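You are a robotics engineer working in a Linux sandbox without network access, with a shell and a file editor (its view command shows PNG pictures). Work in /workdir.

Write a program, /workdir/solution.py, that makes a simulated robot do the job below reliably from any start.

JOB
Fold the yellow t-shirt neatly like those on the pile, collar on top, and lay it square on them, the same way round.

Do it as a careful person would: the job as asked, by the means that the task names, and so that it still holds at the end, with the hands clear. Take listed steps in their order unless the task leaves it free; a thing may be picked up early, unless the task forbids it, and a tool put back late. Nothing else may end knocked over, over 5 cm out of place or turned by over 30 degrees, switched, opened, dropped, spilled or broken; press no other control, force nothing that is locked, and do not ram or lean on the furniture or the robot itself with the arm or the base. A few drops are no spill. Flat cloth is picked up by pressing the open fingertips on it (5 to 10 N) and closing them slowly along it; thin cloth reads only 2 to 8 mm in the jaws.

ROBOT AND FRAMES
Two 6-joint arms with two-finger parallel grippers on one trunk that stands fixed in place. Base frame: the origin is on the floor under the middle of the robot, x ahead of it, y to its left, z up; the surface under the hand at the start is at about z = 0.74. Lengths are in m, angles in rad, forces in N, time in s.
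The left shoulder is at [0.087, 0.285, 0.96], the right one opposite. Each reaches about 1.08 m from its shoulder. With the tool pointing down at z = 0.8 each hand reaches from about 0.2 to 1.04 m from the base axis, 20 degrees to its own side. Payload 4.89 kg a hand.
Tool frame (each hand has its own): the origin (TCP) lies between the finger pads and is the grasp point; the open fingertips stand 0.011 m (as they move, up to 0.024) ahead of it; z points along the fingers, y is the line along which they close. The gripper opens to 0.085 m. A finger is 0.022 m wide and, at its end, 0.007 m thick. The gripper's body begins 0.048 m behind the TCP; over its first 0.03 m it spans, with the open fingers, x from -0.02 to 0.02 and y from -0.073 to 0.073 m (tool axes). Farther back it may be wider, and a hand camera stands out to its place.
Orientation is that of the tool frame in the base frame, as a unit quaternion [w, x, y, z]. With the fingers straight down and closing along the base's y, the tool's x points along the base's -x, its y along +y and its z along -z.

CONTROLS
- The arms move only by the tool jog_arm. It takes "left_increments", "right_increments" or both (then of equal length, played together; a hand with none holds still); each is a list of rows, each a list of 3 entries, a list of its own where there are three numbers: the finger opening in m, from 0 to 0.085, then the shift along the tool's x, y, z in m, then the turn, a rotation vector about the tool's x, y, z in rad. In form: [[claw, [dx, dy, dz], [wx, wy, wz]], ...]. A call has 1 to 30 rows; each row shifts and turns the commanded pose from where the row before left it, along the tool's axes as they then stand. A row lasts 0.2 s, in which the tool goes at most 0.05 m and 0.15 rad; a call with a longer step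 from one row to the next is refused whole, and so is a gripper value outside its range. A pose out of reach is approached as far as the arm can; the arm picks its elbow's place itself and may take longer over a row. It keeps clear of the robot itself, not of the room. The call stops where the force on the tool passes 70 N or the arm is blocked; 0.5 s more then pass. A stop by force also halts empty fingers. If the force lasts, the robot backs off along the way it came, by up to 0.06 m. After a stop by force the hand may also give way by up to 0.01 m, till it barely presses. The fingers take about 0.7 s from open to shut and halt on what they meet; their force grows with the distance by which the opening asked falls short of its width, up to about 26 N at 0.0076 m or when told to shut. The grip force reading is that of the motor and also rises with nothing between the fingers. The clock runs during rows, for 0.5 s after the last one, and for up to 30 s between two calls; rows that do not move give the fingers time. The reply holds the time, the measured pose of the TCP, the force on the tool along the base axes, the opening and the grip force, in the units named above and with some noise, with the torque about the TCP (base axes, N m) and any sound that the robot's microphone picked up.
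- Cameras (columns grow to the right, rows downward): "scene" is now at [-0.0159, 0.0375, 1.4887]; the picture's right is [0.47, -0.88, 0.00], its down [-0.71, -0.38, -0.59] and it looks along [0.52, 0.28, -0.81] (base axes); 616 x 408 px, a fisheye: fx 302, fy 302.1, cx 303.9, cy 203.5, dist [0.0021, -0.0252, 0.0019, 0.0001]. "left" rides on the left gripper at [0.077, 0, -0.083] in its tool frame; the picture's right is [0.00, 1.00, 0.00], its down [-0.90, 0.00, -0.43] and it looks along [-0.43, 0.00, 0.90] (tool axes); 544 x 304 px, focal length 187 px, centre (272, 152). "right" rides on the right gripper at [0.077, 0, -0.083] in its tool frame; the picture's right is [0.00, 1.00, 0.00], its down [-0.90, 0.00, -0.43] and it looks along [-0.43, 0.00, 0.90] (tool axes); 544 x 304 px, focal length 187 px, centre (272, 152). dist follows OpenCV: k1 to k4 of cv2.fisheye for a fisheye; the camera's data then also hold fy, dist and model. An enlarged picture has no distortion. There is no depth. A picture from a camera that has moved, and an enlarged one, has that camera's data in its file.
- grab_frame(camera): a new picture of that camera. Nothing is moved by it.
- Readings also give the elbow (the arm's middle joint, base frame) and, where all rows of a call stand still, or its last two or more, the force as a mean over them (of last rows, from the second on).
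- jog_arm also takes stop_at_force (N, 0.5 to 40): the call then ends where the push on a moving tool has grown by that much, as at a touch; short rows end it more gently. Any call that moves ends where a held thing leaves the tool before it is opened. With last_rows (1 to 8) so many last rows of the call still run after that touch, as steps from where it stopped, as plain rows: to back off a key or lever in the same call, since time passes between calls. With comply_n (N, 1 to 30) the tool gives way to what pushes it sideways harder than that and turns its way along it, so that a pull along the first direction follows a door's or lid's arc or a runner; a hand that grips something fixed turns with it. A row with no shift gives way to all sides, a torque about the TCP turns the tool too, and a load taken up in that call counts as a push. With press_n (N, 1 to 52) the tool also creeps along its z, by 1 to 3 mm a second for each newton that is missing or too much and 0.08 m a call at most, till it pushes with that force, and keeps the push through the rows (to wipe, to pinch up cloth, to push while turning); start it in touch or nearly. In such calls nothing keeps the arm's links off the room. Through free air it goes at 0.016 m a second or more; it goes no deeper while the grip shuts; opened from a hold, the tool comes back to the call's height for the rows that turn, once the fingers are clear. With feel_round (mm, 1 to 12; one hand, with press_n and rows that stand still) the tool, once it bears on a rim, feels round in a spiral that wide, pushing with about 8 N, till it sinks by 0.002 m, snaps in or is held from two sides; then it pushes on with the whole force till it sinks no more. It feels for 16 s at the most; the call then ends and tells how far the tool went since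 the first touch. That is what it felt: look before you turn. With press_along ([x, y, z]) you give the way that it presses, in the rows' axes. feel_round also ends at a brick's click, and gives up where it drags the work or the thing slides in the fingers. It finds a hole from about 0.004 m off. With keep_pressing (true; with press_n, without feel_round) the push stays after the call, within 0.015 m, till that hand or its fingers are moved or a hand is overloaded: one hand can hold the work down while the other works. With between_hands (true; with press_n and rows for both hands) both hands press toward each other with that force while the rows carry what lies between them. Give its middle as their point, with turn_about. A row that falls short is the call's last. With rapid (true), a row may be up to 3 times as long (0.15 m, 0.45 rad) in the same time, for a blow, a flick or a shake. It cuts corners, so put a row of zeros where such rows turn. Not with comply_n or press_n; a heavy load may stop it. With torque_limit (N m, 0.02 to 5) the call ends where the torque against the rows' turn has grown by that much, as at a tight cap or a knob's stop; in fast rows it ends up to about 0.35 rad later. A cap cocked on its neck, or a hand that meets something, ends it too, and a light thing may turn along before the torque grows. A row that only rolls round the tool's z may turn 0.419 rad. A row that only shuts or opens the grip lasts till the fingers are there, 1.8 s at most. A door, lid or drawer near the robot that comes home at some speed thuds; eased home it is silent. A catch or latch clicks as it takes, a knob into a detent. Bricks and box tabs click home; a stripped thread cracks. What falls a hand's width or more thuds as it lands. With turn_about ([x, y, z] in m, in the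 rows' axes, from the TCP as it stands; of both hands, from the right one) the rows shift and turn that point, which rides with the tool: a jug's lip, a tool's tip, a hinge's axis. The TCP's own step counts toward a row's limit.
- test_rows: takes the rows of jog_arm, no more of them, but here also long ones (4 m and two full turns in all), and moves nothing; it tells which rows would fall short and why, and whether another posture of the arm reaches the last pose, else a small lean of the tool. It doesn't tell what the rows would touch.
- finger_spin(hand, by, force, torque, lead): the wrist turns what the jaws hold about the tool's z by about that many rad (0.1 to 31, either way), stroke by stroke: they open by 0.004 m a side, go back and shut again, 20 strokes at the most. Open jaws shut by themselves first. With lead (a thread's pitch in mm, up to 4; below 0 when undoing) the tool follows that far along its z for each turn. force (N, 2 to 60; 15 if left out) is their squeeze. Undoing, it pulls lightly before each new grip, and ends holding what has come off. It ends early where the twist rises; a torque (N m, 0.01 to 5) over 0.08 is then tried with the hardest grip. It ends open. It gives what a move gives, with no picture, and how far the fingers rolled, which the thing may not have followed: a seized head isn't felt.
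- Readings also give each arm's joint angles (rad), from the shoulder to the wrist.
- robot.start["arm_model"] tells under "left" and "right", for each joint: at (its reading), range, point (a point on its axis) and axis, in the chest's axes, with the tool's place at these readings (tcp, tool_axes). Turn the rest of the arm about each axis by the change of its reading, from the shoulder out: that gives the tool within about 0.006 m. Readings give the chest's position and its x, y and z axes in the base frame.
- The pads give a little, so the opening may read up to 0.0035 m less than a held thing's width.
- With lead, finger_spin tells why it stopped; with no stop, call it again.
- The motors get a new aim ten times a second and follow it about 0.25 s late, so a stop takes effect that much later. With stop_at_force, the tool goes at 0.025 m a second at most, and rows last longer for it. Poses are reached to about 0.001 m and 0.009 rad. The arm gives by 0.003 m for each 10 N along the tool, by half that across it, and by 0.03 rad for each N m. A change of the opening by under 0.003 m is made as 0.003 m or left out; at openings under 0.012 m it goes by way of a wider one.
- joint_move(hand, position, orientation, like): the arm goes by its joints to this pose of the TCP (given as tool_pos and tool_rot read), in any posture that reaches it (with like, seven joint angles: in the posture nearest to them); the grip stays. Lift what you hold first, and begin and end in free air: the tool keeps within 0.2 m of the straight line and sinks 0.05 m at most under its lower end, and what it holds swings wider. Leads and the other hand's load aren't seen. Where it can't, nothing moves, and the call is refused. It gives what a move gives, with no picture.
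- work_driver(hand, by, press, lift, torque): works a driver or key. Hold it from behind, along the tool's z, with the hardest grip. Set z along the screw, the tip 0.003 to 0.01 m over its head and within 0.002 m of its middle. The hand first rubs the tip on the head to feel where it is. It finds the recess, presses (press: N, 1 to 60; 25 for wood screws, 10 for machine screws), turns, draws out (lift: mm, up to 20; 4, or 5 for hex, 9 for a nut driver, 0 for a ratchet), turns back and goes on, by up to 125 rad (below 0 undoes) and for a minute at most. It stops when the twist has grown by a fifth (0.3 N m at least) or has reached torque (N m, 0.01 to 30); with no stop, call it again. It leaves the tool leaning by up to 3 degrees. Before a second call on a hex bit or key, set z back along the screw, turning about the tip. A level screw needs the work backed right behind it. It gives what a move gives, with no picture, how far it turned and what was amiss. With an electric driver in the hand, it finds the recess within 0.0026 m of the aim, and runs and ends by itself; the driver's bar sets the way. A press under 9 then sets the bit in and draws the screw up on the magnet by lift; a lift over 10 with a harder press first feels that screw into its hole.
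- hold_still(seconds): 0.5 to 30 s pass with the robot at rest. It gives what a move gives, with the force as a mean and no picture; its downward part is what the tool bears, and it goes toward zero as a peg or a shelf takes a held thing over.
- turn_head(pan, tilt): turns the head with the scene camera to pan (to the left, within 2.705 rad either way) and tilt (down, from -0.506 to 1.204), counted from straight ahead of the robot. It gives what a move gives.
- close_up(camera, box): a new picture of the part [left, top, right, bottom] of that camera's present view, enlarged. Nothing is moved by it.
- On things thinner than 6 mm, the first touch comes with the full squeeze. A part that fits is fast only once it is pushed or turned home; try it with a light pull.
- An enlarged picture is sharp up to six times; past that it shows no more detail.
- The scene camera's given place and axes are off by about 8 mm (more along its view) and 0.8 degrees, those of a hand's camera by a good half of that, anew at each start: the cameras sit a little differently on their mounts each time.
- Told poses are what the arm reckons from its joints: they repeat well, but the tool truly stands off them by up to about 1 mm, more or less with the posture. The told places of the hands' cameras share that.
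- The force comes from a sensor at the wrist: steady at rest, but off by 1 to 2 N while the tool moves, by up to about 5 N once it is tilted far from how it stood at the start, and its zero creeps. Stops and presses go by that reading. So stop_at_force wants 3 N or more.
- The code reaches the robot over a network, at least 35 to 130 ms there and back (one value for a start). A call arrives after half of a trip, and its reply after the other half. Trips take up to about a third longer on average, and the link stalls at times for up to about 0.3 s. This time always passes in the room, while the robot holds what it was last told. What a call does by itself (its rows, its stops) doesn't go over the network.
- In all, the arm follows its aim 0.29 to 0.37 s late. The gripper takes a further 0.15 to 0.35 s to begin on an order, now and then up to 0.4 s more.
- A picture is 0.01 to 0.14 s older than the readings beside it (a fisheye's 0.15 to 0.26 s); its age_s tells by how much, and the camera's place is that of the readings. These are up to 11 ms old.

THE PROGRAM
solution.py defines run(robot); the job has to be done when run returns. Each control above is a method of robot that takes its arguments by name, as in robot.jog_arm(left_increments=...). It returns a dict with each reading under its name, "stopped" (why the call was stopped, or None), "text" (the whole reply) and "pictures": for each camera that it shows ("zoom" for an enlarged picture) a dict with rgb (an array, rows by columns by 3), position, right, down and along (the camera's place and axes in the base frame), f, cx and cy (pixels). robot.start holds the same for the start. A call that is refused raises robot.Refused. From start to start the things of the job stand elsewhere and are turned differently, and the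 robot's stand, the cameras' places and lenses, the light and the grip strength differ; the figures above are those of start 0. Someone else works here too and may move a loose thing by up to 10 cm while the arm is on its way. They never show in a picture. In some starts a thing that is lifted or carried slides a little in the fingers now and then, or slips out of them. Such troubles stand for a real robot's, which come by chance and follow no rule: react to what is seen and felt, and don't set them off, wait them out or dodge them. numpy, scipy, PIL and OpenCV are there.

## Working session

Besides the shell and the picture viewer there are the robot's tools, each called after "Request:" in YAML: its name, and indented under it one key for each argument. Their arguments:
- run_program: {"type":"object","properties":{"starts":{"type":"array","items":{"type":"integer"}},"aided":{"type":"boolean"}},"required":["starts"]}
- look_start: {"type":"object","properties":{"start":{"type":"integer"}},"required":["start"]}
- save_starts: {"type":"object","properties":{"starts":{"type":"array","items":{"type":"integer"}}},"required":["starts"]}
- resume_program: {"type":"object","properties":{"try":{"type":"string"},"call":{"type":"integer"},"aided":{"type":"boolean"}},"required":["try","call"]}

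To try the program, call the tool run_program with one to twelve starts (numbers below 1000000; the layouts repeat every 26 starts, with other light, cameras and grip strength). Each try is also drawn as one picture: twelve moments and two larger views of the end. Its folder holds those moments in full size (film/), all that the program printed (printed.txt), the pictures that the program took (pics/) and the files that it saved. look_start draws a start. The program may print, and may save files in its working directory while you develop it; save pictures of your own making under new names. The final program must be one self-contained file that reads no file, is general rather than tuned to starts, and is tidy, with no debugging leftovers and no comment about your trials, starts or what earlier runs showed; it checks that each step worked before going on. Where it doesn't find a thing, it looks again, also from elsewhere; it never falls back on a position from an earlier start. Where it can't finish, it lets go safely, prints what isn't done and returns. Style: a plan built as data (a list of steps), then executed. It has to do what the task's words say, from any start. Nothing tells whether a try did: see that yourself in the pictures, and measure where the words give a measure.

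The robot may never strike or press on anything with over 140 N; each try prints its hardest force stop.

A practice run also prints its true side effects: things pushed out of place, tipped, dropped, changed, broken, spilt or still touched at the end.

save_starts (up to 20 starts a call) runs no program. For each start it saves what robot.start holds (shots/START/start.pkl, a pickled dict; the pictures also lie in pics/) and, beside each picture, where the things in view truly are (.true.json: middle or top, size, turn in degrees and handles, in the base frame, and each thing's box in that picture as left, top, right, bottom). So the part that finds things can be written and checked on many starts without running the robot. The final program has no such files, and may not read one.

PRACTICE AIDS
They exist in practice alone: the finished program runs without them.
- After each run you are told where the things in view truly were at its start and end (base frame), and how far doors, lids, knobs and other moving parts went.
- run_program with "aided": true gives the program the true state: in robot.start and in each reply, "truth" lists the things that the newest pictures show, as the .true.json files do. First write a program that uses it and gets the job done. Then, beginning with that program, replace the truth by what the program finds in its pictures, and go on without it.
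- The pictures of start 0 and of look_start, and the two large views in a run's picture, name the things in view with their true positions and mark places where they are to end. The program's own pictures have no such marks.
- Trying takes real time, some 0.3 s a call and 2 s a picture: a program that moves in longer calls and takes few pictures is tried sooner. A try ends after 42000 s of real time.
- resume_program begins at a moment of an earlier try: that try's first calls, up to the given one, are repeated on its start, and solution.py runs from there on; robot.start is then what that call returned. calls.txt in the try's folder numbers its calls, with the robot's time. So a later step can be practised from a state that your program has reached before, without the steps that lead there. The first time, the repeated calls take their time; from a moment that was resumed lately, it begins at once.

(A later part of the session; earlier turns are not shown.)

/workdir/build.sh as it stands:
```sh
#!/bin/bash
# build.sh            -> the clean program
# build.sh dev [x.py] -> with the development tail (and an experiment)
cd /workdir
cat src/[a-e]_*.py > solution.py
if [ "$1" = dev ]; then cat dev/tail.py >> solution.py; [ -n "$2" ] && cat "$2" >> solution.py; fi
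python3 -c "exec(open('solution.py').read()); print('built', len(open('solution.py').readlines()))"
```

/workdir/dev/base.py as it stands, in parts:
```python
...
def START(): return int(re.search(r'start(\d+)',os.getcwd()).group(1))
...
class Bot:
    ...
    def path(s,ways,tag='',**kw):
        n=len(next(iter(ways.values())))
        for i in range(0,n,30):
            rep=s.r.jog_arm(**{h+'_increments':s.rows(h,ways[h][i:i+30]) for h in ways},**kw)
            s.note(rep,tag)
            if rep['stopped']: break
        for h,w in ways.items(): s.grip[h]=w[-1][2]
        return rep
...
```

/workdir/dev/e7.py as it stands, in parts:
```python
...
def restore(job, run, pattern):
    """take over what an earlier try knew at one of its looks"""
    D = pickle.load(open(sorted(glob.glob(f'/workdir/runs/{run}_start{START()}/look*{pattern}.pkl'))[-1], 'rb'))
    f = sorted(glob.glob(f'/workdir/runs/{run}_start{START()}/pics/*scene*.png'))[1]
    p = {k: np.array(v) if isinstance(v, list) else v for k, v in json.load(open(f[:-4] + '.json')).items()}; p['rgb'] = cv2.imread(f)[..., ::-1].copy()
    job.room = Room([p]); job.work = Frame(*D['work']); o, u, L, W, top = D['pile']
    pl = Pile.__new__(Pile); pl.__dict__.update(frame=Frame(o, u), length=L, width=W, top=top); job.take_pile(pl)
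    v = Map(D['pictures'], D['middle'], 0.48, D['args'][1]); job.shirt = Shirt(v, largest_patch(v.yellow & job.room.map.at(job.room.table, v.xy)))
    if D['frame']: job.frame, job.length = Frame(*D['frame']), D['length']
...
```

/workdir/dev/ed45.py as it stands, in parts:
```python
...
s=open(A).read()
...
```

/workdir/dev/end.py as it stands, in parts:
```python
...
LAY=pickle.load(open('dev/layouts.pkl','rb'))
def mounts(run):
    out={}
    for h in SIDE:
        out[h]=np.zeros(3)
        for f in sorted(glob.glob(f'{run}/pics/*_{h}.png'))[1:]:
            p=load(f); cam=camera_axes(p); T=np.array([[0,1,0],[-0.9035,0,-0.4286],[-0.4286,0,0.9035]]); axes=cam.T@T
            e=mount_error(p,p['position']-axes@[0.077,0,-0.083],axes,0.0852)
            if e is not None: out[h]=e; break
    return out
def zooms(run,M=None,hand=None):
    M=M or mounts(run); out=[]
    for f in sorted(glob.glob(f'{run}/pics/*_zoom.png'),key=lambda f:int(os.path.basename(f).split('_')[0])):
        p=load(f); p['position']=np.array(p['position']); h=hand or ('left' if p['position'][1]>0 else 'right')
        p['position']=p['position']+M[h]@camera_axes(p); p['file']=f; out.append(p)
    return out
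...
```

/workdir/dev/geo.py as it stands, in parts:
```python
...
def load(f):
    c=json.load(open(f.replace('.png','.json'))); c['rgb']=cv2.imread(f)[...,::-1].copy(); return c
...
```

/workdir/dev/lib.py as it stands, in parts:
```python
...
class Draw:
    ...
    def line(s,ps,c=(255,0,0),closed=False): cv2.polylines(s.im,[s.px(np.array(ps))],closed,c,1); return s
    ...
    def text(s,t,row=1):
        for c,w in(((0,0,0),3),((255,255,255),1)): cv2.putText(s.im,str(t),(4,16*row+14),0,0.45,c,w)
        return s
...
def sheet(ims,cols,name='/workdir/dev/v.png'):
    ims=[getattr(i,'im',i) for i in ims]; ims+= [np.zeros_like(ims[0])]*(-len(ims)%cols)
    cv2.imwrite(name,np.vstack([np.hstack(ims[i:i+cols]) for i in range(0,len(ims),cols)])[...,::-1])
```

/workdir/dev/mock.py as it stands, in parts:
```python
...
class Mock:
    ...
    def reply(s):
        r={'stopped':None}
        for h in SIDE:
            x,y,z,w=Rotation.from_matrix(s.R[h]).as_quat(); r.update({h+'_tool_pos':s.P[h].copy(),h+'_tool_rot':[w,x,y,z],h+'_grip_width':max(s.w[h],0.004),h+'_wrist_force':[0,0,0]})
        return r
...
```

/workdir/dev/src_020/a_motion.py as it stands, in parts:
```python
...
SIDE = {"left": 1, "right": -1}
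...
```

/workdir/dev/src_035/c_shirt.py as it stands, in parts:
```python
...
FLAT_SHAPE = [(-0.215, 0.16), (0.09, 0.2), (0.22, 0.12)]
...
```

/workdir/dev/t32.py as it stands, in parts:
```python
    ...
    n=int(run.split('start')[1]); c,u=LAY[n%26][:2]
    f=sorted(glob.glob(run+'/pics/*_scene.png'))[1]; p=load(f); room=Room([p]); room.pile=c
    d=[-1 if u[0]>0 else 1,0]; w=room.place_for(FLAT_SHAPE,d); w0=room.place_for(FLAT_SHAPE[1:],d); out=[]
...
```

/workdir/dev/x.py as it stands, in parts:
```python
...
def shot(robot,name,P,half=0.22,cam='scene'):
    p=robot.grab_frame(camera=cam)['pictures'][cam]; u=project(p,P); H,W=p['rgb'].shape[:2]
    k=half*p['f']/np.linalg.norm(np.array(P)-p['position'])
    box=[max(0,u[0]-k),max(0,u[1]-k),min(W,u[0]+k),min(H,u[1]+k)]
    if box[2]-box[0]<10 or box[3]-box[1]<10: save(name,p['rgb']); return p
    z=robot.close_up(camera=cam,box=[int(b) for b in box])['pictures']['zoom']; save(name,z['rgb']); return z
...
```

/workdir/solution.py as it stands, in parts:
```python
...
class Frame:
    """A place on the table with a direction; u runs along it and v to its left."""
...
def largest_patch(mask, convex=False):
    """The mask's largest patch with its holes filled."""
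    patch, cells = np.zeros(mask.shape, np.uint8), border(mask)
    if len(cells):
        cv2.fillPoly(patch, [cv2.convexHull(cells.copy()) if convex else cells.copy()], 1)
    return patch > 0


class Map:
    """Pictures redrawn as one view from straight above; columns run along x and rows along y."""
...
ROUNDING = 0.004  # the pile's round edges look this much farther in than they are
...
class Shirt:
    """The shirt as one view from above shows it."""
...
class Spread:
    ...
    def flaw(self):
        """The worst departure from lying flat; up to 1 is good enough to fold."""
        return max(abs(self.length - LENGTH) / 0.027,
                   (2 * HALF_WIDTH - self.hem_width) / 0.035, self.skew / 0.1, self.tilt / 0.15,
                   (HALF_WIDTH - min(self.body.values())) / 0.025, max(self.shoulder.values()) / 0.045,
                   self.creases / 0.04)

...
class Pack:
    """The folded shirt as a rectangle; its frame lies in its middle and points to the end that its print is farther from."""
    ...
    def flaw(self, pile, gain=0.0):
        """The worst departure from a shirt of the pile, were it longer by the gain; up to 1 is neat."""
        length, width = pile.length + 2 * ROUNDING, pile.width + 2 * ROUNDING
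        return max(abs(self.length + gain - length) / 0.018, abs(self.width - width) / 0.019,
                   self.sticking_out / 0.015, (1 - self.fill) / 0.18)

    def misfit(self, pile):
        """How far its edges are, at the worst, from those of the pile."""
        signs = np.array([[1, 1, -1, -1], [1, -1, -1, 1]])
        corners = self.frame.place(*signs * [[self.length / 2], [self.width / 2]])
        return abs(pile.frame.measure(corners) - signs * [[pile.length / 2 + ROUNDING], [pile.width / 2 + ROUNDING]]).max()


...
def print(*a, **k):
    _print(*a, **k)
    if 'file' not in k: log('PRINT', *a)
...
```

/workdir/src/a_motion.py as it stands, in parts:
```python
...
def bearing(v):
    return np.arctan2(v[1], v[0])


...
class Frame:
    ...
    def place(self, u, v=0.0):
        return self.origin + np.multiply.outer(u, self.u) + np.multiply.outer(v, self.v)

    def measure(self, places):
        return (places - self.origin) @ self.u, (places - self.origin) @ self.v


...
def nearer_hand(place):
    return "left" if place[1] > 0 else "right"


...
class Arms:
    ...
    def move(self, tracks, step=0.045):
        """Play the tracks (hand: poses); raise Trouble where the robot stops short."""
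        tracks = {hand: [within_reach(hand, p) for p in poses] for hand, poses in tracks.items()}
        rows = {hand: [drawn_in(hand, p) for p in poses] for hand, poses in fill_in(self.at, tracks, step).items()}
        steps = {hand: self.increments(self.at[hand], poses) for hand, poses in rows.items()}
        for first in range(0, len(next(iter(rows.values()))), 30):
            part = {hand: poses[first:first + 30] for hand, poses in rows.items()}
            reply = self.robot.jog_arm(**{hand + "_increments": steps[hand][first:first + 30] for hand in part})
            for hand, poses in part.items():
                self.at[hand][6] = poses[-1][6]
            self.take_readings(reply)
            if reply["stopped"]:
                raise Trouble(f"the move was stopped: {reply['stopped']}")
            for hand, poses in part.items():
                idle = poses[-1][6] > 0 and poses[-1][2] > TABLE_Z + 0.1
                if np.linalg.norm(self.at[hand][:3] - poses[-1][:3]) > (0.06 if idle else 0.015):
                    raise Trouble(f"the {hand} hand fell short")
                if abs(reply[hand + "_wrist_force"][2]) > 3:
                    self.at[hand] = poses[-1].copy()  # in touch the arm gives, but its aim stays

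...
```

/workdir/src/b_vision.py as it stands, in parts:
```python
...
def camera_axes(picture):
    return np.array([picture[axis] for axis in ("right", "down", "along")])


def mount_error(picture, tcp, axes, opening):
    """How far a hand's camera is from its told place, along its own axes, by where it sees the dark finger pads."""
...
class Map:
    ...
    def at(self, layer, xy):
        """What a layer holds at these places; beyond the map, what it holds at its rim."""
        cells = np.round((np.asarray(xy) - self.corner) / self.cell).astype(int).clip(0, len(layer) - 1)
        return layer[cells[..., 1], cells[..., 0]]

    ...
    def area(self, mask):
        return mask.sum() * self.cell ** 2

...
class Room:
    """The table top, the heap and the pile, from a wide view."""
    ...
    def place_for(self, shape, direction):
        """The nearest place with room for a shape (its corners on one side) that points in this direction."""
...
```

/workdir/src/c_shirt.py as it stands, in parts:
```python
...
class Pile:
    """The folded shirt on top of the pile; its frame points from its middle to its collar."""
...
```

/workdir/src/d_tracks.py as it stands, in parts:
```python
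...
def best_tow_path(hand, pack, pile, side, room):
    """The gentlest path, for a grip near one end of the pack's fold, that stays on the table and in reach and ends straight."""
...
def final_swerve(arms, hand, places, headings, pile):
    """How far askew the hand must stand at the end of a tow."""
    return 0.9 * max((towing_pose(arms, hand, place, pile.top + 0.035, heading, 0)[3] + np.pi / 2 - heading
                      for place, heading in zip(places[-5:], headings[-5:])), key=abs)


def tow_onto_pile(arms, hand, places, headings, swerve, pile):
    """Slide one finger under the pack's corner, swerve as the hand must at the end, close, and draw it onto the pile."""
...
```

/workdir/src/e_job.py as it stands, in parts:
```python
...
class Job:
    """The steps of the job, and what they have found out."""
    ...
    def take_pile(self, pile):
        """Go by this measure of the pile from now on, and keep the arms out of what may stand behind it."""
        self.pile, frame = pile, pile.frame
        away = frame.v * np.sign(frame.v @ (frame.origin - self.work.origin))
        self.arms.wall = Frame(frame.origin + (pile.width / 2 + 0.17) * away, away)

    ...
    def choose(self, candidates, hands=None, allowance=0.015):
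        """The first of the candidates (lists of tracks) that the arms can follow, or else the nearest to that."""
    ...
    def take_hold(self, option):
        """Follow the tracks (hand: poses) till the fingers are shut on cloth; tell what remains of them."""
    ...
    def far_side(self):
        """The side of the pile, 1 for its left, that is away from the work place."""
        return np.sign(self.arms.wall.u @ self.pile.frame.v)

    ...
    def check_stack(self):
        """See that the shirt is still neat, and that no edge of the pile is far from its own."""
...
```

```bash
cd /workdir; ./build.sh; python3 -m pyflakes solution.py 2>/dev/null; python3 - <<'EOF'
__name__='x'
exec(open('/workdir/dev/end.py').read())
import types
for f in ('runs/043_start278/look03_check_pack.pkl','runs/043_start278/look04_check_stack.pkl'):
    D=pickle.load(open(f,'rb')); v=Map(D['pictures'],D['middle'],0.48,0.064 if 'stack' in f else 0.016); s=Shirt(v,largest_patch(v.yellow)); k=Pack(s)
    o,u,l,w,t=D['pile']; pile=types.SimpleNamespace(frame=Frame(o,u),size=[l,w]+2*ROUNDING)
    print({a:np.round(b,3) for a,b in vars(k).items() if a!='frame'},k.frame.u,k.flaw(pile),k.misfit(pile))
EOF
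rm -rf dev/src_044; cp -r src dev/src_044
```

```text
built 1439
{'length': np.float64(0.219), 'width': np.float64(0.175), 'sticking_out': np.float64(0.005), 'fill': np.float64(0.912), 'off_centre': np.float64(-0.001), 'beyond_collar': np.float64(-0.018)} [0.991 0.137] 0.6022620599032191 0.6730760287018023
{'length': np.float64(0.213), 'width': np.float64(0.178), 'sticking_out': np.float64(0.001), 'fill': np.float64(0.954), 'off_centre': np.float64(-0.004), 'beyond_collar': np.float64(-0.019)} [ 1.    -0.009] 0.8030820757911061 0.021240606082072858
```

Request:
run_program:
  starts: [287,290,295,296,302,310,311,312,320,326,331,345]

```text
start 287: the program ran to its end; ended at 469 s after 209 calls; force stops 0; side effects: none; picture: runs/044_start287/film.png
truly, at the start (base frame, m): yellow t-shirt middle [0.523, 0.015, 0.774], its own corners (two of the hem, then the upper outer ends) [[0.492, -0.005, 0.741], [0.521, 0.047, 0.741], [0.525, 0.115, 0.741], [0.547, -0.047, 0.741]], the middle of its top edge [0.534, 0.044, 0.803], 17% lying open
truly, at the end (base frame, m): yellow t-shirt middle [0.422, -0.664, 0.794], its own corners (two of the hem, then the upper outer ends) [[0.511, -0.637, 0.791], [0.502, -0.695, 0.79], [0.452, -0.599, 0.796], [0.418, -0.674, 0.789]], the middle of its top edge [0.534, -0.67, 0.783], 27% lying open
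Could not find the shirt neatly folded: the folded shirt is not square and of the pile's size.
Done: the folded shirt lies on the pile.

start 290: the program ran to its end; ended at 282 s after 124 calls; force stops 0; side effects: none; picture: runs/044_start290/film.png
truly, at the start (base frame, m): yellow t-shirt middle [0.588, -0.145, 0.774], its own corners (two of the hem, then the upper outer ends) [[0.564, -0.172, 0.741], [0.579, -0.115, 0.741], [0.566, -0.047, 0.741], [0.627, -0.199, 0.741]], the middle of its top edge [0.592, -0.114, 0.803], 17% lying open
truly, at the end (base frame, m): yellow t-shirt middle [0.478, -0.758, 0.795], its own corners (two of the hem, then the upper outer ends) [[0.57, -0.748, 0.796], [0.576, -0.761, 0.79], [0.495, -0.711, 0.797], [0.474, -0.762, 0.798]], the middle of its top edge [0.585, -0.76, 0.793], 26% lying open
Done: the folded shirt lies on the pile.

start 295: the program ran to its end; ended at 848 s after 345 calls; force stops 0; side effects: none; picture: runs/044_start295/film.png
truly, at the start (base frame, m): yellow t-shirt middle [0.705, -0.012, 0.774], its own corners (two of the hem, then the upper outer ends) [[0.697, -0.048, 0.741], [0.681, 0.01, 0.741], [0.637, 0.062, 0.741], [0.765, -0.04, 0.741]], the middle of its top edge [0.693, 0.017, 0.803], 17% lying open
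truly, at the end (base frame, m): yellow t-shirt middle [0.563, -0.758, 0.794], its own corners (two of the hem, then the upper outer ends) [[0.65, -0.735, 0.791], [0.641, -0.774, 0.79], [0.582, -0.783, 0.797], [0.585, -0.785, 0.793]], the middle of its top edge [0.668, -0.778, 0.783], 27% lying open
Could not find it square on the pile: the shirt is off the pile's edges.
Could not find it square on the pile: the shirt is no longer neat.
Done: the folded shirt lies on the pile.

start 296: the program ran to its end; ended at 275 s after 120 calls; force stops 0; side effects: none; picture: runs/044_start296/film.png
truly, at the start (base frame, m): yellow t-shirt middle [0.705, -0.101, 0.774], its own corners (two of the hem, then the upper outer ends) [[0.711, -0.137, 0.741], [0.675, -0.089, 0.741], [0.615, -0.058, 0.741], [0.772, -0.104, 0.741]], the middle of its top edge [0.684, -0.079, 0.803], 17% lying open
truly, at the end (base frame, m): yellow t-shirt middle [1.136, -0.589, 0.795], its own corners (two of the hem, then the upper outer ends) [[1.173, -0.493, 0.794], [1.226, -0.54, 0.791], [1.158, -0.542, 0.804], [1.155, -0.597, 0.786]], the middle of its top edge [1.216, -0.522, 0.791], 26% lying open
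Done: the folded shirt lies on the pile.

start 302: the program ran to its end; ended at 268 s after 114 calls; force stops 0; side effects: none; picture: runs/044_start302/film.png
truly, at the start (base frame, m): yellow t-shirt middle [0.779, 0.001, 0.774], its own corners (two of the hem, then the upper outer ends) [[0.805, 0.027, 0.741], [0.788, -0.029, 0.741], [0.798, -0.097, 0.741], [0.743, 0.057, 0.741]], the middle of its top edge [0.774, -0.029, 0.803], 17% lying open
truly, at the end (base frame, m): yellow t-shirt middle [0.823, 0.619, 0.793], its own corners (two of the hem, then the upper outer ends) [[0.73, 0.587, 0.791], [0.734, 0.65, 0.79], [0.825, 0.602, 0.797], [0.806, 0.646, 0.792]], the middle of its top edge [0.715, 0.617, 0.784], 27% lying open
Could not draw it onto the pile: the shirt is not where it was seen.
Done: the folded shirt lies on the pile.

start 310: the program ran to its end; ended at 479 s after 204 calls; force stops 0; side effects: none; picture: runs/044_start310/film.png
truly, at the start (base frame, m): yellow t-shirt middle [0.463, -0.004, 0.774], its own corners (two of the hem, then the upper outer ends) [[0.44, -0.032, 0.741], [0.452, 0.026, 0.741], [0.435, 0.092, 0.741], [0.504, -0.056, 0.741]], the middle of its top edge [0.465, 0.027, 0.803], 17% lying open
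truly, at the end (base frame, m): yellow t-shirt middle [0.387, -0.615, 0.795], its own corners (two of the hem, then the upper outer ends) [[0.469, -0.558, 0.79], [0.448, -0.652, 0.793], [0.404, -0.595, 0.798], [0.405, -0.663, 0.792]], the middle of its top edge [0.499, -0.605, 0.783], 28% lying open; folded red t-shirt middle [0.395, -0.614, 0.771], turned -88.0 degrees; folded teal t-shirt middle [0.405, -0.61, 0.75], turned -91.0 degrees
Could not find it square on the pile: the shirt is no longer neat.
Done: the folded shirt lies on the pile.

start 311: the program ran to its end; ended at 521 s after 235 calls; force stops 0; side effects: none; picture: runs/044_start311/film.png
truly, at the start (base frame, m): yellow t-shirt middle [0.722, 0.043, 0.774], its own corners (two of the hem, then the upper outer ends) [[0.75, 0.067, 0.741], [0.728, 0.011, 0.741], [0.733, -0.057, 0.741], [0.69, 0.101, 0.741]], the middle of its top edge [0.714, 0.013, 0.803], 17% lying open
truly, at the end (base frame, m): yellow t-shirt middle [0.776, 0.67, 0.793], its own corners (two of the hem, then the upper outer ends) [[0.691, 0.63, 0.791], [0.692, 0.702, 0.791], [0.743, 0.622, 0.794], [0.747, 0.718, 0.79]], the middle of its top edge [0.667, 0.667, 0.781], 27% lying open
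Could not find the shirt neatly folded: the folded shirt is not square and of the pile's size.
Could not draw it onto the pile: the shirt is not where it was seen.
Done: the folded shirt lies on the pile.

start 312: the program ran to its end; ended at 928 s after 399 calls; force stops 0; side effects: none; picture: runs/044_start312/film.png
truly, at the start (base frame, m): yellow t-shirt middle [0.766, 0.18, 0.774], its own corners (two of the hem, then the upper outer ends) [[0.749, 0.148, 0.741], [0.75, 0.207, 0.741], [0.722, 0.27, 0.741], [0.817, 0.136, 0.741]], the middle of its top edge [0.763, 0.211, 0.803], 18% lying open
truly, at the end (base frame, m): yellow t-shirt middle [0.695, 0.015, 0.749], its own corners (two of the hem, then the upper outer ends) [[0.897, 0.026, 0.758], [0.916, -0.041, 0.752], [0.606, 0.062, 0.75], [0.632, 0.048, 0.773]], the middle of its top edge [0.528, 0.012, 0.744], 52% lying open; folded red t-shirt middle [0.587, -0.578, 0.771], turned -92.0 degrees
Could not fold the left side in: the fingers closed on nothing.
Could not find it square on the pile: the shirt is no longer neat.
Could not find the strip even: the collar is not in the middle of the strip.
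Could not find it square on the pile: the shirt is off the pile's edges.
Could not find the strip even: the collar is not in the middle of the strip.
Not done: find the strip even; fold the collar down over the hem; find the pile again; find the shirt neatly folded; draw it onto the pile; smooth its fold; find it square on the pile; take the hands clear.

start 320: the program ran to its end; ended at 272 s after 117 calls; force stops 0; side effects: none; picture: runs/044_start320/film.png
truly, at the start (base frame, m): yellow t-shirt middle [0.665, -0.011, 0.774], its own corners (two of the hem, then the upper outer ends) [[0.657, -0.046, 0.741], [0.643, 0.011, 0.741], [0.599, 0.064, 0.741], [0.726, -0.04, 0.741]], the middle of its top edge [0.654, 0.018, 0.803], 17% lying open
truly, at the end (base frame, m): yellow t-shirt middle [1.139, -0.52, 0.795], its own corners (two of the hem, then the upper outer ends) [[1.157, -0.415, 0.792], [1.221, -0.475, 0.799], [1.125, -0.503, 0.798], [1.194, -0.553, 0.79]], the middle of its top edge [1.21, -0.439, 0.789], 25% lying open
Done: the folded shirt lies on the pile.

start 326: the program ran to its end; ended at 883 s after 404 calls; force stops 0; side effects: none; picture: runs/044_start326/film.png
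truly, at the start (base frame, m): yellow t-shirt middle [0.729, 0.1, 0.774], its own corners (two of the hem, then the upper outer ends) [[0.758, 0.123, 0.741], [0.734, 0.068, 0.741], [0.737, 0.0, 0.741], [0.7, 0.159, 0.741]], the middle of its top edge [0.721, 0.07, 0.803], 17% lying open
truly, at the end (base frame, m): yellow t-shirt middle [0.831, 0.735, 0.794], its own corners (two of the hem, then the upper outer ends) [[0.736, 0.721, 0.789], [0.734, 0.781, 0.796], [0.84, 0.753, 0.8], [0.826, 0.75, 0.786]], the middle of its top edge [0.721, 0.745, 0.788], 27% lying open
Could not find it square on the pile: the shirt is off the pile's edges.
Could not spread the shirt flat and face down: the shirt would not lie flat.
Done: the folded shirt lies on the pile.

start 331: the program ran to its end; ended at 880 s after 358 calls; force stops 0; side effects: none; picture: runs/044_start331/film.png
truly, at the start (base frame, m): yellow t-shirt middle [0.676, -0.003, 0.774], its own corners (two of the hem, then the upper outer ends) [[0.677, -0.04, 0.741], [0.648, 0.012, 0.741], [0.593, 0.052, 0.741], [0.742, -0.016, 0.741]], the middle of its top edge [0.658, 0.022, 0.803], 17% lying open
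truly, at the end (base frame, m): yellow t-shirt middle [1.123, -0.489, 0.794], its own corners (two of the hem, then the upper outer ends) [[1.192, -0.401, 0.8], [1.219, -0.471, 0.792], [1.123, -0.425, 0.803], [1.098, -0.492, 0.786]], the middle of its top edge [1.216, -0.44, 0.789], 28% lying open
Could not find it square on the pile: the shirt is no longer neat.
While spreading the shirt: the arms cannot do that there.
While spreading the shirt: the arms cannot do that there.
While spreading the shirt: the arms cannot do that there.
While spreading the shirt: the arms cannot do that there.
Could not find it square on the pile: the shirt is off the pile's edges.
Done: the folded shirt lies on the pile.

start 345: the program ran to its end; ended at 217 s after 98 calls; force stops 0; side effects: none; picture: runs/044_start345/film.png
truly, at the start (base frame, m): yellow t-shirt middle [0.717, 0.376, 0.774], its own corners (two of the hem, then the upper outer ends) [[0.691, 0.35, 0.741], [0.709, 0.406, 0.741], [0.699, 0.474, 0.741], [0.753, 0.319, 0.741]], the middle of its top edge [0.722, 0.406, 0.803], 18% lying open
truly, at the end (base frame, m): yellow t-shirt middle [0.684, -0.325, 0.796], its own corners (two of the hem, then the upper outer ends) [[0.787, -0.303, 0.793], [0.78, -0.352, 0.79], [0.681, -0.329, 0.811], [0.682, -0.34, 0.795]], the middle of its top edge [0.786, -0.323, 0.789], 25% lying open; folded red t-shirt middle [0.695, -0.315, 0.771], turned -89.0 degrees; folded teal t-shirt middle [0.705, -0.311, 0.75], turned -91.0 degrees
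Done: the folded shirt lies on the pile.
```

```bash
cd /workdir; cat > dev/all.py <<'EOF'
"""every pack and stack look of clean runs: all.py RUN [starts]; cached in dev/cache"""
__name__='x'; exec(open('/workdir/dev/end.py').read())
import warnings; warnings.simplefilter('ignore')
def centre_of(p,z=0.75):
    rows,cols=p['rgb'].shape[:2]; ray=np.array([(cols/2-p['cx'])/p['f'],(rows/2-p['cy'])/p['f'],1])@camera_axes(p); return (p['position']+ray*(z-p['position'][2])/ray[2])[:2]
def episodes(run):
    Z=zooms(run); n=int(run.split('start')[1]); c,u=LAY[n%26][:2]; out=[]; kinds=[]
    for p in Z:
        m=centre_of(p); v=Map([p],m,0.25,0.03,0.004); nearpile=np.linalg.norm(m-c)<0.2
        hover=np.linalg.norm(p['position']-np.r_[m,0.75])<0.36
        kinds.append('h' if hover else 'pile' if nearpile and v.area(v.yellow)<0.004 else 'stack' if nearpile else 'w')
    for i,k in enumerate(kinds):
        if k=='pile' and i>3 and i+1<len(Z) and kinds[i+1]=='w':
            j=i+2
            st=next((Z[q] for q in range(j,min(j+3,len(Z))) if kinds[q]=='stack'),None) if j<len(Z) and kinds[j]=='h' else None
            out.append((Z[i],Z[i+1],st,Z[i-3:i-1]))
    return out
def name(p): return os.path.basename(p['file']).split('_')[0]
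if len(sys.argv)>1 and sys.argv[0].endswith('all.py'):
  ims=[]; S=300
  for run in sorted(glob.glob(f'runs/{sys.argv[1]}_*'),key=lambda r:int(r.split('start')[1])):
    n=int(run.split('start')[1])
    if len(sys.argv)>2 and str(n) not in sys.argv[2:]: continue
    for pp,pk,st,_ in episodes(run):
        pile=Pile([pp],centre_of(pp,0.78),0.047); fr=pile.frame; txt=f'{n} L{n%26} {name(pk)}'
        for p,h in((pk,0.016),(st,0.06)):
            if p is None: ims.append(np.zeros((S,S,3),np.uint8)); continue
            v=Map([p],centre_of(p),0.35,h); s=Shirt(v,largest_patch(v.yellow)); d=Draw(Map([p],s.middle if p is pk else fr.origin,0.17,h,0.001),S).text(f'{n}:{name(p)}',0)
            try:
                k=Pack(s); t='L%.0f W%.0f so%.0f f%.2f oc%+.0f bc%+.0f'%(k.length*1e3,k.width*1e3,k.sticking_out*1e3,k.fill,k.off_centre*1e3,k.beyond_collar*1e3); d.text(t,16); t+=' flaw %.2f'%k.flaw(pile)
                if p is st:
                    t2='u%+.0f v%+.0f a%+.1f mis%.0f'%(*np.multiply(fr.measure(k.frame.origin),1000),np.degrees(k.frame.u@fr.v),k.misfit(pile)*1e3); d.text(t2,17); t+=' '+t2
            except Exception as e: t=str(e)
            if p is st: d.line(fr.place(np.array([1,1,-1,-1])*0.229/2,np.array([1,-1,-1,1])*0.189/2),(0,0,0),True)
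            txt+=' | '+t; ims.append(d)
        print(txt)
  sheet(ims,6)
EOF
python3 dev/all.py 044
```

```text
287 L1 103 | L207 W186 so2 f0.96 oc-3 bc-10 flaw 1.04
287 L1 240 | L225 W179 so5 f0.91 oc-5 bc+1 flaw 0.50 | L225 W177 so4 f0.93 oc-8 bc+1 flaw 0.40 u-11 v-1 a+0.7 mis13
290 L4 144 | L208 W170 so4 f0.94 oc+4 bc-5 flaw 1.04 | L211 W176 so1 f0.95 oc-0 bc-0 flaw 0.90 u-8 v+5 a+1.2 mis18
295 L9 114 | L216 W185 so4 f0.93 oc-11 bc-16 flaw 0.57 | L213 W185 so4 f0.95 oc-15 bc-12 flaw 0.74 u-11 v-1 a+3.7 mis24
295 L9 238 | L227 W177 so2 f0.92 oc-5 bc+4 flaw 0.45 | L208 W171 so1 f0.94 oc-7 bc-8 flaw 1.02 u-10 v-7 a-0.9 mis21
295 L9 386 | L224 W174 so3 f0.93 oc-10 bc-8 flaw 0.62 | L219 W179 so2 f0.95 oc-13 bc-4 flaw 0.63 u-4 v-6 a+0.8 mis11
296 L10 136 | L219 W178 so2 f0.95 oc-6 bc-2 flaw 0.34 | L223 W193 so7 f0.87 oc-13 bc-0 flaw 0.73 u+2 v-1 a+0.1 mis7
302 L16 125 | L216 W180 so4 f0.92 oc+0 bc-3 flaw 0.65
302 L16 133 | L216 W179 so4 f0.92 oc+2 bc-4 flaw 0.63 | L225 W181 so2 f0.91 oc-3 bc+7 flaw 0.49 u-5 v-5 a-0.9 mis9
310 L24 118 | L212 W181 so3 f0.93 oc-6 bc-1 flaw 0.79 | L209 W178 so2 f0.96 oc-10 bc+3 flaw 0.98 u-0 v-1 a+2.5 mis14
310 L24 236 | L217 W181 so4 f0.93 oc+5 bc-23 flaw 0.78 | L223 W180 so2 f0.94 oc+4 bc-22 flaw 0.73 u+4 v+2 a+0.5 mis7
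311 L25 103 | L208 W179 so3 f0.94 oc-4 bc-9 flaw 1.08
311 L25 257 | L224 W182 so1 f0.93 oc-0 bc+2 flaw 0.37
311 L25 266 | L224 W182 so1 f0.93 oc-1 bc+2 flaw 0.36 | L227 W180 so3 f0.92 oc+1 bc+2 flaw 0.42 u-12 v-6 a+0.8 mis14
312 L0 118 | L221 W196 so2 f0.93 oc-1 bc-13 flaw 0.63 | L211 W191 so4 f0.94 oc-4 bc-21 flaw 0.96 u-1 v+1 a-0.3 mis10
312 L0 333 | L222 W193 so2 f0.95 oc+2 bc-11 flaw 0.42 | L234 W176 so5 f0.86 oc-10 bc+8 flaw 0.75 u-6 v+4 a+7.1 mis23
320 L8 133 | L213 W168 so7 f0.90 oc+7 bc-12 flaw 0.80 | L210 W179 so2 f0.96 oc-7 bc-8 flaw 0.84 u+2 v-9 a-0.7 mis12
326 L14 208 | L217 W200 so7 f0.90 oc-11 bc+9 flaw 0.85 | L213 W203 so4 f0.92 oc-16 bc+13 flaw 0.97 u+2 v-11 a-7.5 mis33
326 L14 445 | L216 W183 so5 f0.95 oc+14 bc+6 flaw 0.68 | L224 W180 so2 f0.91 oc+6 bc+12 flaw 0.49 u-5 v-7 a-0.9 mis11
331 L19 118 | L230 W197 so1 f0.92 oc-14 bc+1 flaw 0.74 | L232 W202 so3 f0.91 oc-27 bc-1 flaw 1.34 u+11 v-7 a-3.1 mis22
331 L19 279 | L216 W191 so1 f0.95 oc-4 bc-6 flaw 0.63 | L221 W193 so2 f0.92 oc-18 bc-8 flaw 0.89 u+3 v-14 a-7.7 mis33
331 L19 392 | L225 W198 so1 f0.91 oc-8 bc+5 flaw 0.76 | L223 W192 so2 f0.94 oc-15 bc+4 flaw 0.73 u+4 v-7 a-0.2 mis12
345 L7 115 | L208 W169 so1 f0.95 oc+2 bc-15 flaw 1.04 | L220 W170 so2 f0.92 oc-1 bc+7 flaw 0.74 u+1 v-8 a+1.2 mis17
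```

View /workdir/dev/v.png

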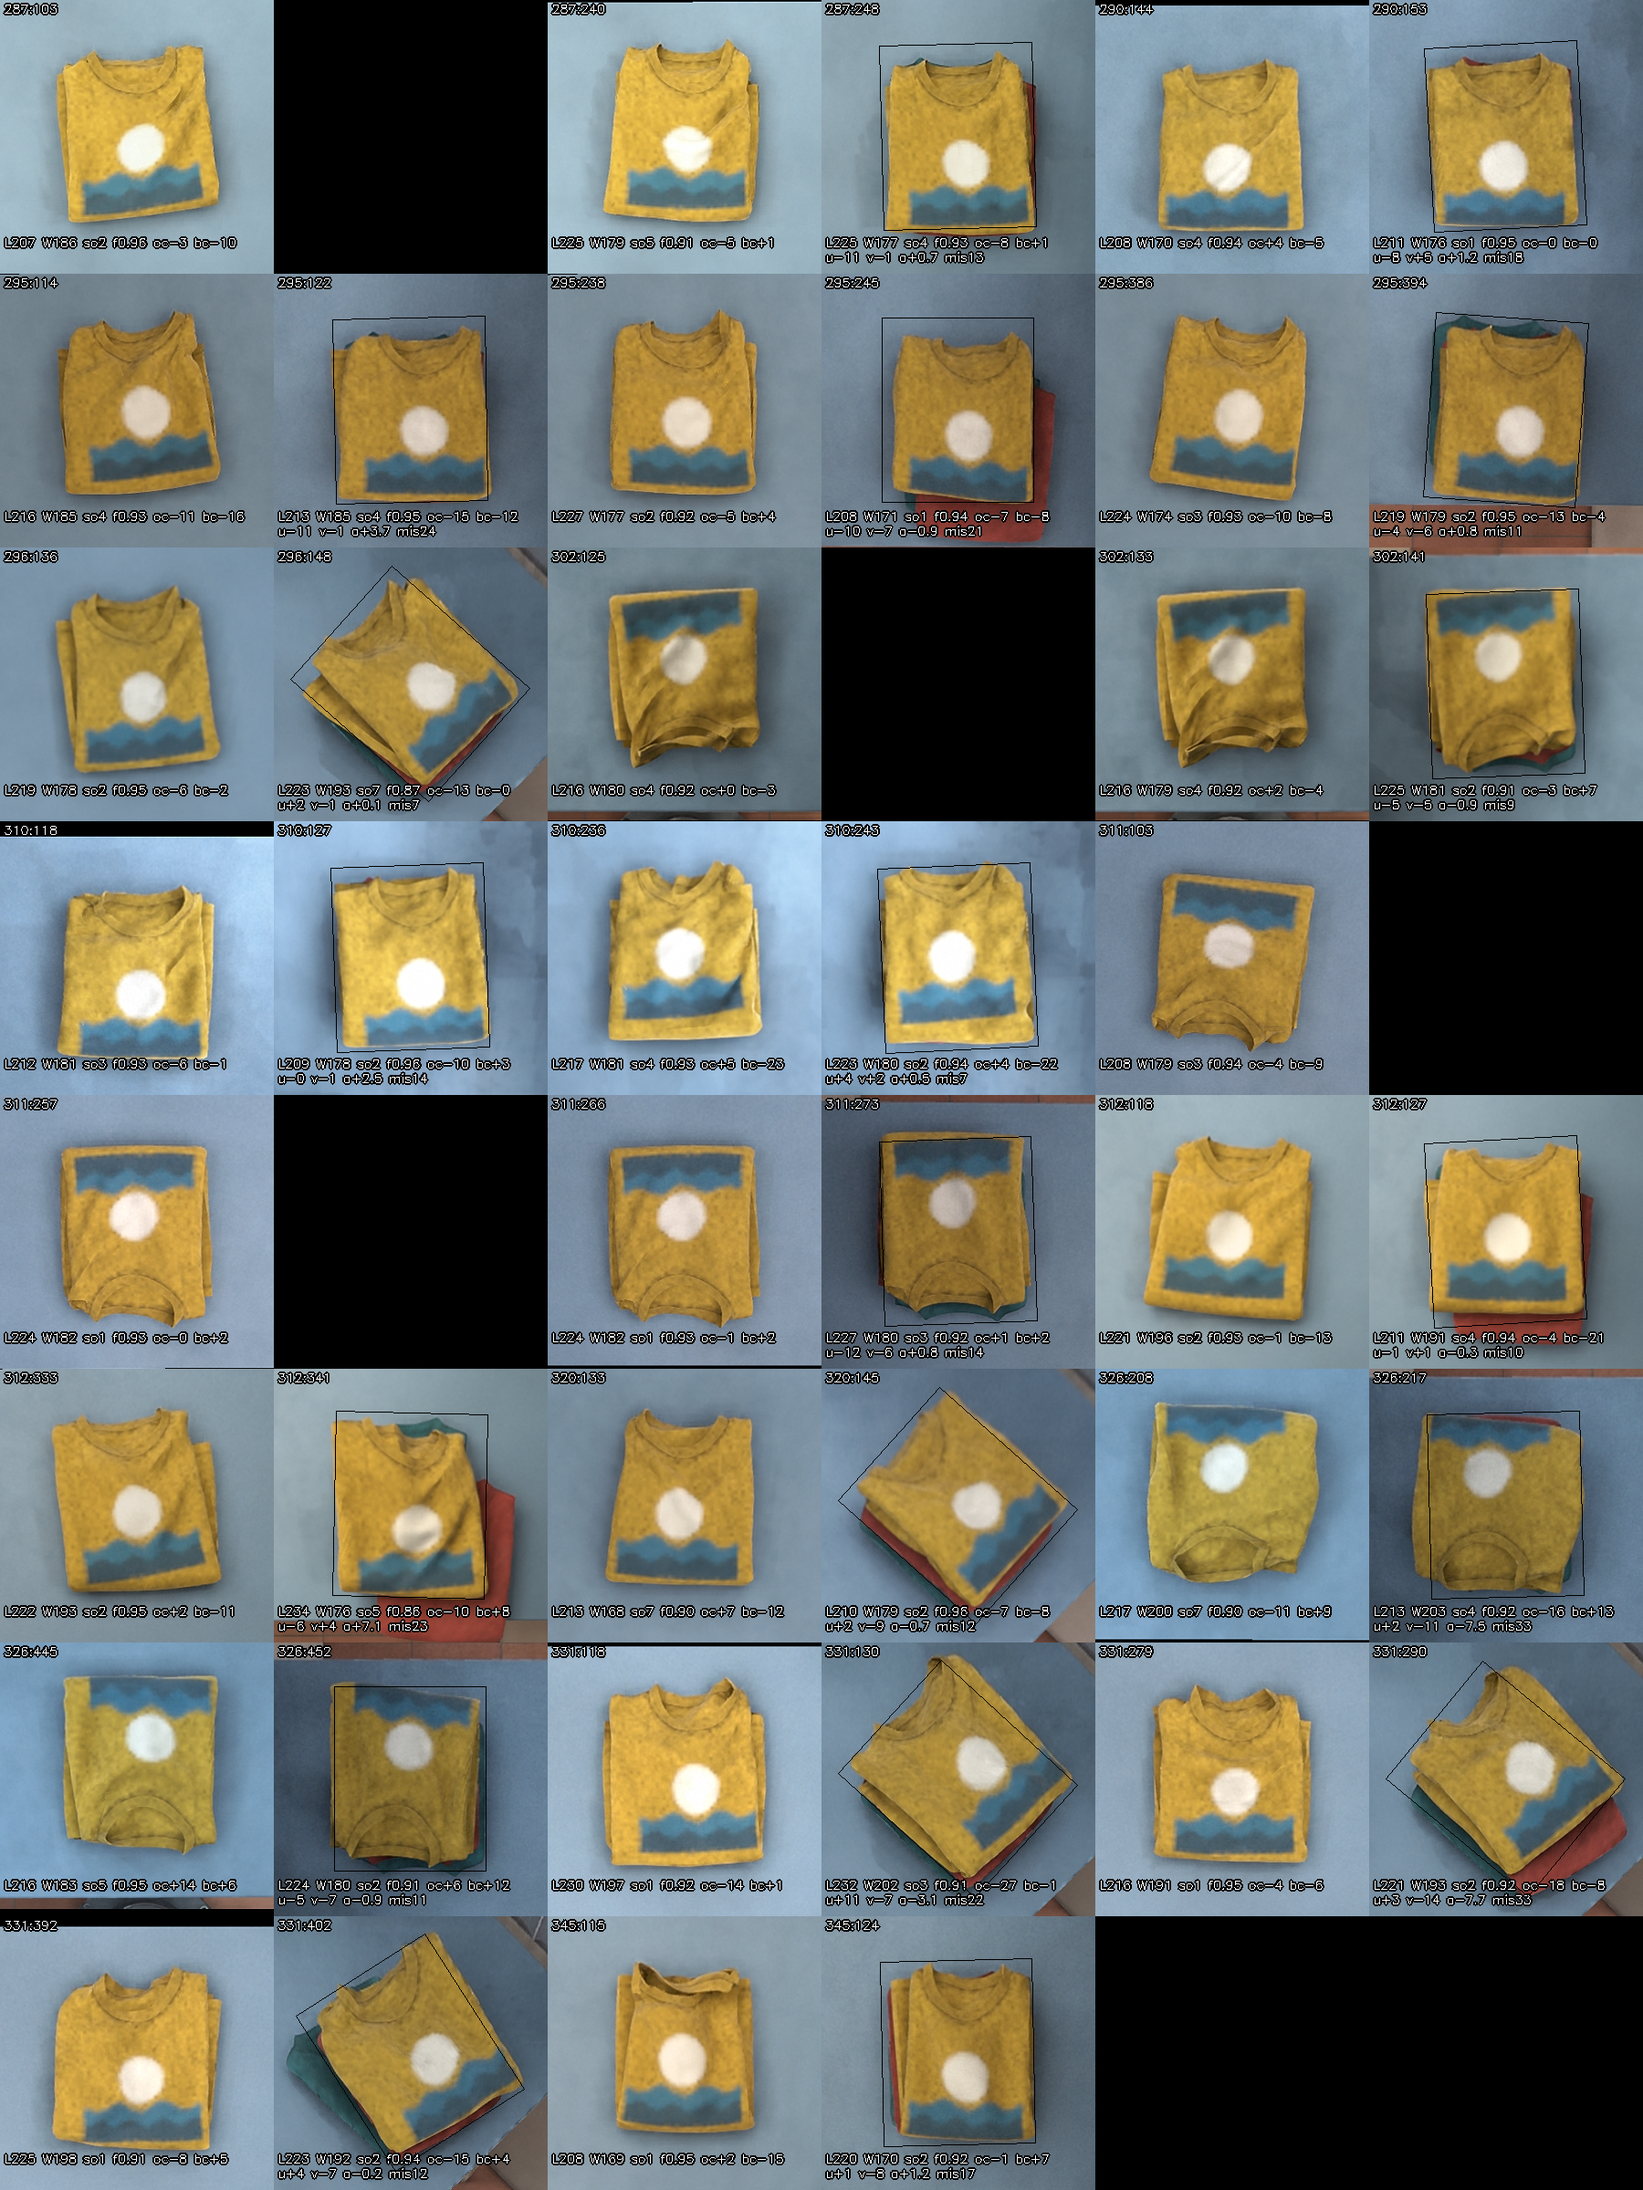

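```bash
cd /workdir; cat > dev/r2.py <<'EOF'
sys.path.insert(0, '/workdir/dev')
from geo import load
def restore(job, run, k):
    """the job's state after the look at the pack in picture k of a clean run"""
    run = f'/workdir/runs/{run}_start{START()}'; M = {}
    for h in SIDE:
        M[h] = np.zeros(3)
        for f in sorted(glob.glob(f'{run}/pics/*_{h}.png'))[1:]:
            p = load(f); axes = camera_axes(p).T @ np.array([[0, 1, 0], [-0.9035, 0, -0.4286], [-0.4286, 0, 0.9035]])
            e = mount_error(p, p['position'] - axes @ [0.077, 0, -0.083], axes, 0.0852)
            if e is not None: M[h] = e; break
    job.mount = M; Z = {}
    for f in glob.glob(f'{run}/pics/*_zoom.png'): Z[int(os.path.basename(f).split('_')[0])] = f
    ks = sorted(Z)
    def pic(i):
        p = load(Z[i]); p['position'] = np.array(p['position']); p['position'] = p['position'] + M['left' if p['position'][1] > 0 else 'right'] @ camera_axes(p); return p
    job.room = Room([load(sorted(glob.glob(run + '/pics/*_scene.png'))[1])])
    pile = Pile([pic(ks[0]), pic(ks[1])], job.room.pile)
    job.work = job.room.place_for(FLAT_SHAPE, [-1 if pile.frame.u[0] > 0 else 1, 0])
    job.take_pile(Pile([pic(ks[ks.index(k) - 1])], pile.frame.origin, pile.top))
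    v = Map([pic(k)], job.work.origin, 0.48, 0.016); job.shirt = Shirt(v, largest_patch(v.yellow)); job.pack = Pack(job.shirt)
def red(robot):
    t = robot.truth.get('folded red t-shirt'); return t and (t['centre'], t['yaw'], t['tilt'])
def check(job):
    NOW[0] = 'check_stack'
    try: job.check_stack()
    except Trouble as t: print(t)
    print('red', red(job.robot), 'tee', job.robot.tee and job.robot.tee['corners'])
def stepped(robot, job, chunk=2, first=0.36):
    arms, pile = job.arms, job.pile; hand = nearer_hand(pile.frame.origin)
    path = best_tow_path(hand, job.pack, pile, job.far_side(), job.room); job.swerve = final_swerve(arms, hand, *path, pile)
    rest = job.take_hold(job.choose([tow_onto_pile(arms, hand, *path, job.swerve, pile)], [hand], 0.025))[hand]
    robot.turn_head(pan=float(bearing(pile.frame.origin)), tilt=0.7)
    i = int(np.argmax(np.linalg.norm(rest[:, :2] - path[0][-1], axis=1) < first)); arms.move({hand: rest[:i]})
    while i < len(rest):
        arms.move({hand: rest[i:i + chunk]}); i += chunk
        shot(robot, 'tow', np.r_[(pile.frame.origin + arms.at[hand][:2]) / 2 + 0.05 * pile.frame.u, 0.78], 0.3)
        print(i, arms.at[hand], arms.reply[hand + '_wrist_force'], red(robot))
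exec(open('/workdir/dev/r2b.py').read())
EOF
cat > dev/r2b.py <<'EOF'
def main(robot):
    job = Job(robot); restore(job, '044', 118); stepped(robot, job); check(job)
EOF
python3 - <<'EOF'
import glob,os
for n,k in((312,118),(295,238),(331,279)):
    ks=sorted(int(os.path.basename(f).split('_')[0]) for f in glob.glob(f'/workdir/runs/044_start{n}/pics/*_zoom.png'))
    cs=[l for l in open(f'/workdir/runs/044_start{n}/calls.txt') if 'close_up' in l]
    print(n,len(ks),len(cs),cs[ks.index(k)])
EOF
./build.sh dev dev/r2.py; grep -n "START()" dev/*.py | head -3; ls runs/043_start278/ | head -3
```

```text
312 113 113 92 209.1 s close_up

295 99 99 198 479.8 s close_up

331 98 98 241 571.6 s close_up

built 1565
dev/base.py:9:def START(): return int(re.search(r'start(\d+)',os.getcwd()).group(1))
dev/e3.py:3:TW = {26:-0.5, 28:-0.5, 31:0.0, 33:0.0, 38:0.0, 40:0.3, 41:0.3, 50:0.3, 36:0.8, 45:0.8, 47:1.3, 29:1.3}[START()]
dev/e4.py:3:    run_, flip = {26:(0.09,-1), 28:(0.09,-1), 31:(0.09,-1), 33:(0.09,-1), 38:(0.13,-1), 40:(0.13,-1), 41:(0.13,-1), 50:(0.13,-1), 36:(0.03,-1), 45:(0.03,-1), 47:(0.06,-1), 29:(0.11,1)}[START()]
calls.txt
film
film.png
```

Request:
resume_program:
  try: "044_start312"
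  call: 92
  aided: true

```text
start 312: the program ran to its end; ended at 239 s after 31 calls; force stops 0; side effects: none; picture: runs/045_start312/film.png
truly, at the start (base frame, m): yellow t-shirt middle [0.766, 0.18, 0.774], its own corners (two of the hem, then the upper outer ends) [[0.749, 0.148, 0.741], [0.75, 0.207, 0.741], [0.722, 0.27, 0.741], [0.817, 0.136, 0.741]], the middle of its top edge [0.763, 0.211, 0.803], 18% lying open
truly, at the end (base frame, m): yellow t-shirt middle [0.685, -0.514, 0.793], its own corners (two of the hem, then the upper outer ends) [[0.768, -0.449, 0.787], [0.772, -0.556, 0.791], [0.711, -0.491, 0.79], [0.702, -0.558, 0.79]], the middle of its top edge [0.791, -0.522, 0.769], 29% lying open; folded red t-shirt middle [0.668, -0.532, 0.771], turned -91.0 degrees; folded teal t-shirt middle [0.704, -0.511, 0.75], turned -91.0 degrees
18 [ 0.867 -0.413  0.816 -0.494  0.426  0.793  0.   ] [-0.7, -0.3, 0.2] ([0.695, -0.515, 0.771], -89.0, 0)
20 [ 0.822 -0.452  0.821 -0.623  0.525  0.733  0.   ] [-0.7, 0.1, 0.6] ([0.695, -0.515, 0.771], -89.0, 0)
22 [ 0.772 -0.486  0.821 -0.741  0.612  0.661  0.   ] [0.0, -0.1, 0.6] ([0.695, -0.515, 0.771], -89.0, 0)
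24 [ 0.722 -0.52   0.821 -0.835  0.667  0.605  0.   ] [-0.3, 0.7, -0.1] ([0.695, -0.515, 0.771], -89.0, 0)
26 [ 0.671 -0.552  0.822 -0.92   0.714  0.547  0.   ] [0.2, 0.7, 0.5] ([0.69, -0.519, 0.771], -89.0, 0)
28 [ 0.62  -0.581  0.809 -0.976  0.747  0.501  0.   ] [0.0, 0.6, 0.1] ([0.668, -0.532, 0.771], -91.0, 0)
30 [ 0.597 -0.601  0.803 -0.987  0.701  0.472  0.03 ] [-1.0, 0.2, 0.5] ([0.668, -0.532, 0.771], -91.0, 0)
32 [ 0.56  -0.626  0.899 -0.967  0.704  0.481  0.03 ] [-1.0, 0.6, 0.1] ([0.668, -0.532, 0.771], -91.0, 0)
Offset [-0.006  0.002  0.02   0.215  0.192  0.858  0.016]
red ([0.668, -0.532, 0.771], -91.0, 0) tee [[0.584, -0.421, 0.795], [0.592, -0.613, 0.791], [0.785, -0.606, 0.8], [0.793, -0.432, 0.783]]
```

```bash
cd /workdir; ls runs/045_start312; python3 - <<'EOF'
import cv2,glob,numpy as np
fs=sorted(glob.glob('/workdir/runs/045_start312/v*tow.png'))
ims=[cv2.resize(cv2.imread(f),(470,470),interpolation=cv2.INTER_CUBIC) for f in fs]
ims+=[ims[0]*0]*(-len(ims)%4)
cv2.imwrite('/workdir/dev/v.png',np.vstack([np.hstack(ims[i:i+4]) for i in range(0,len(ims),4)]))
EOF
```

```text
calls.txt
film
film.png
log.txt
look09_check_stack.pkl
pics
printed.txt
solution.py
v01_tow.png
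v02_tow.png
v03_tow.png
v04_tow.png
v05_tow.png
v06_tow.png
v07_tow.png
v08_tow.png
v09_check_stack.png
```

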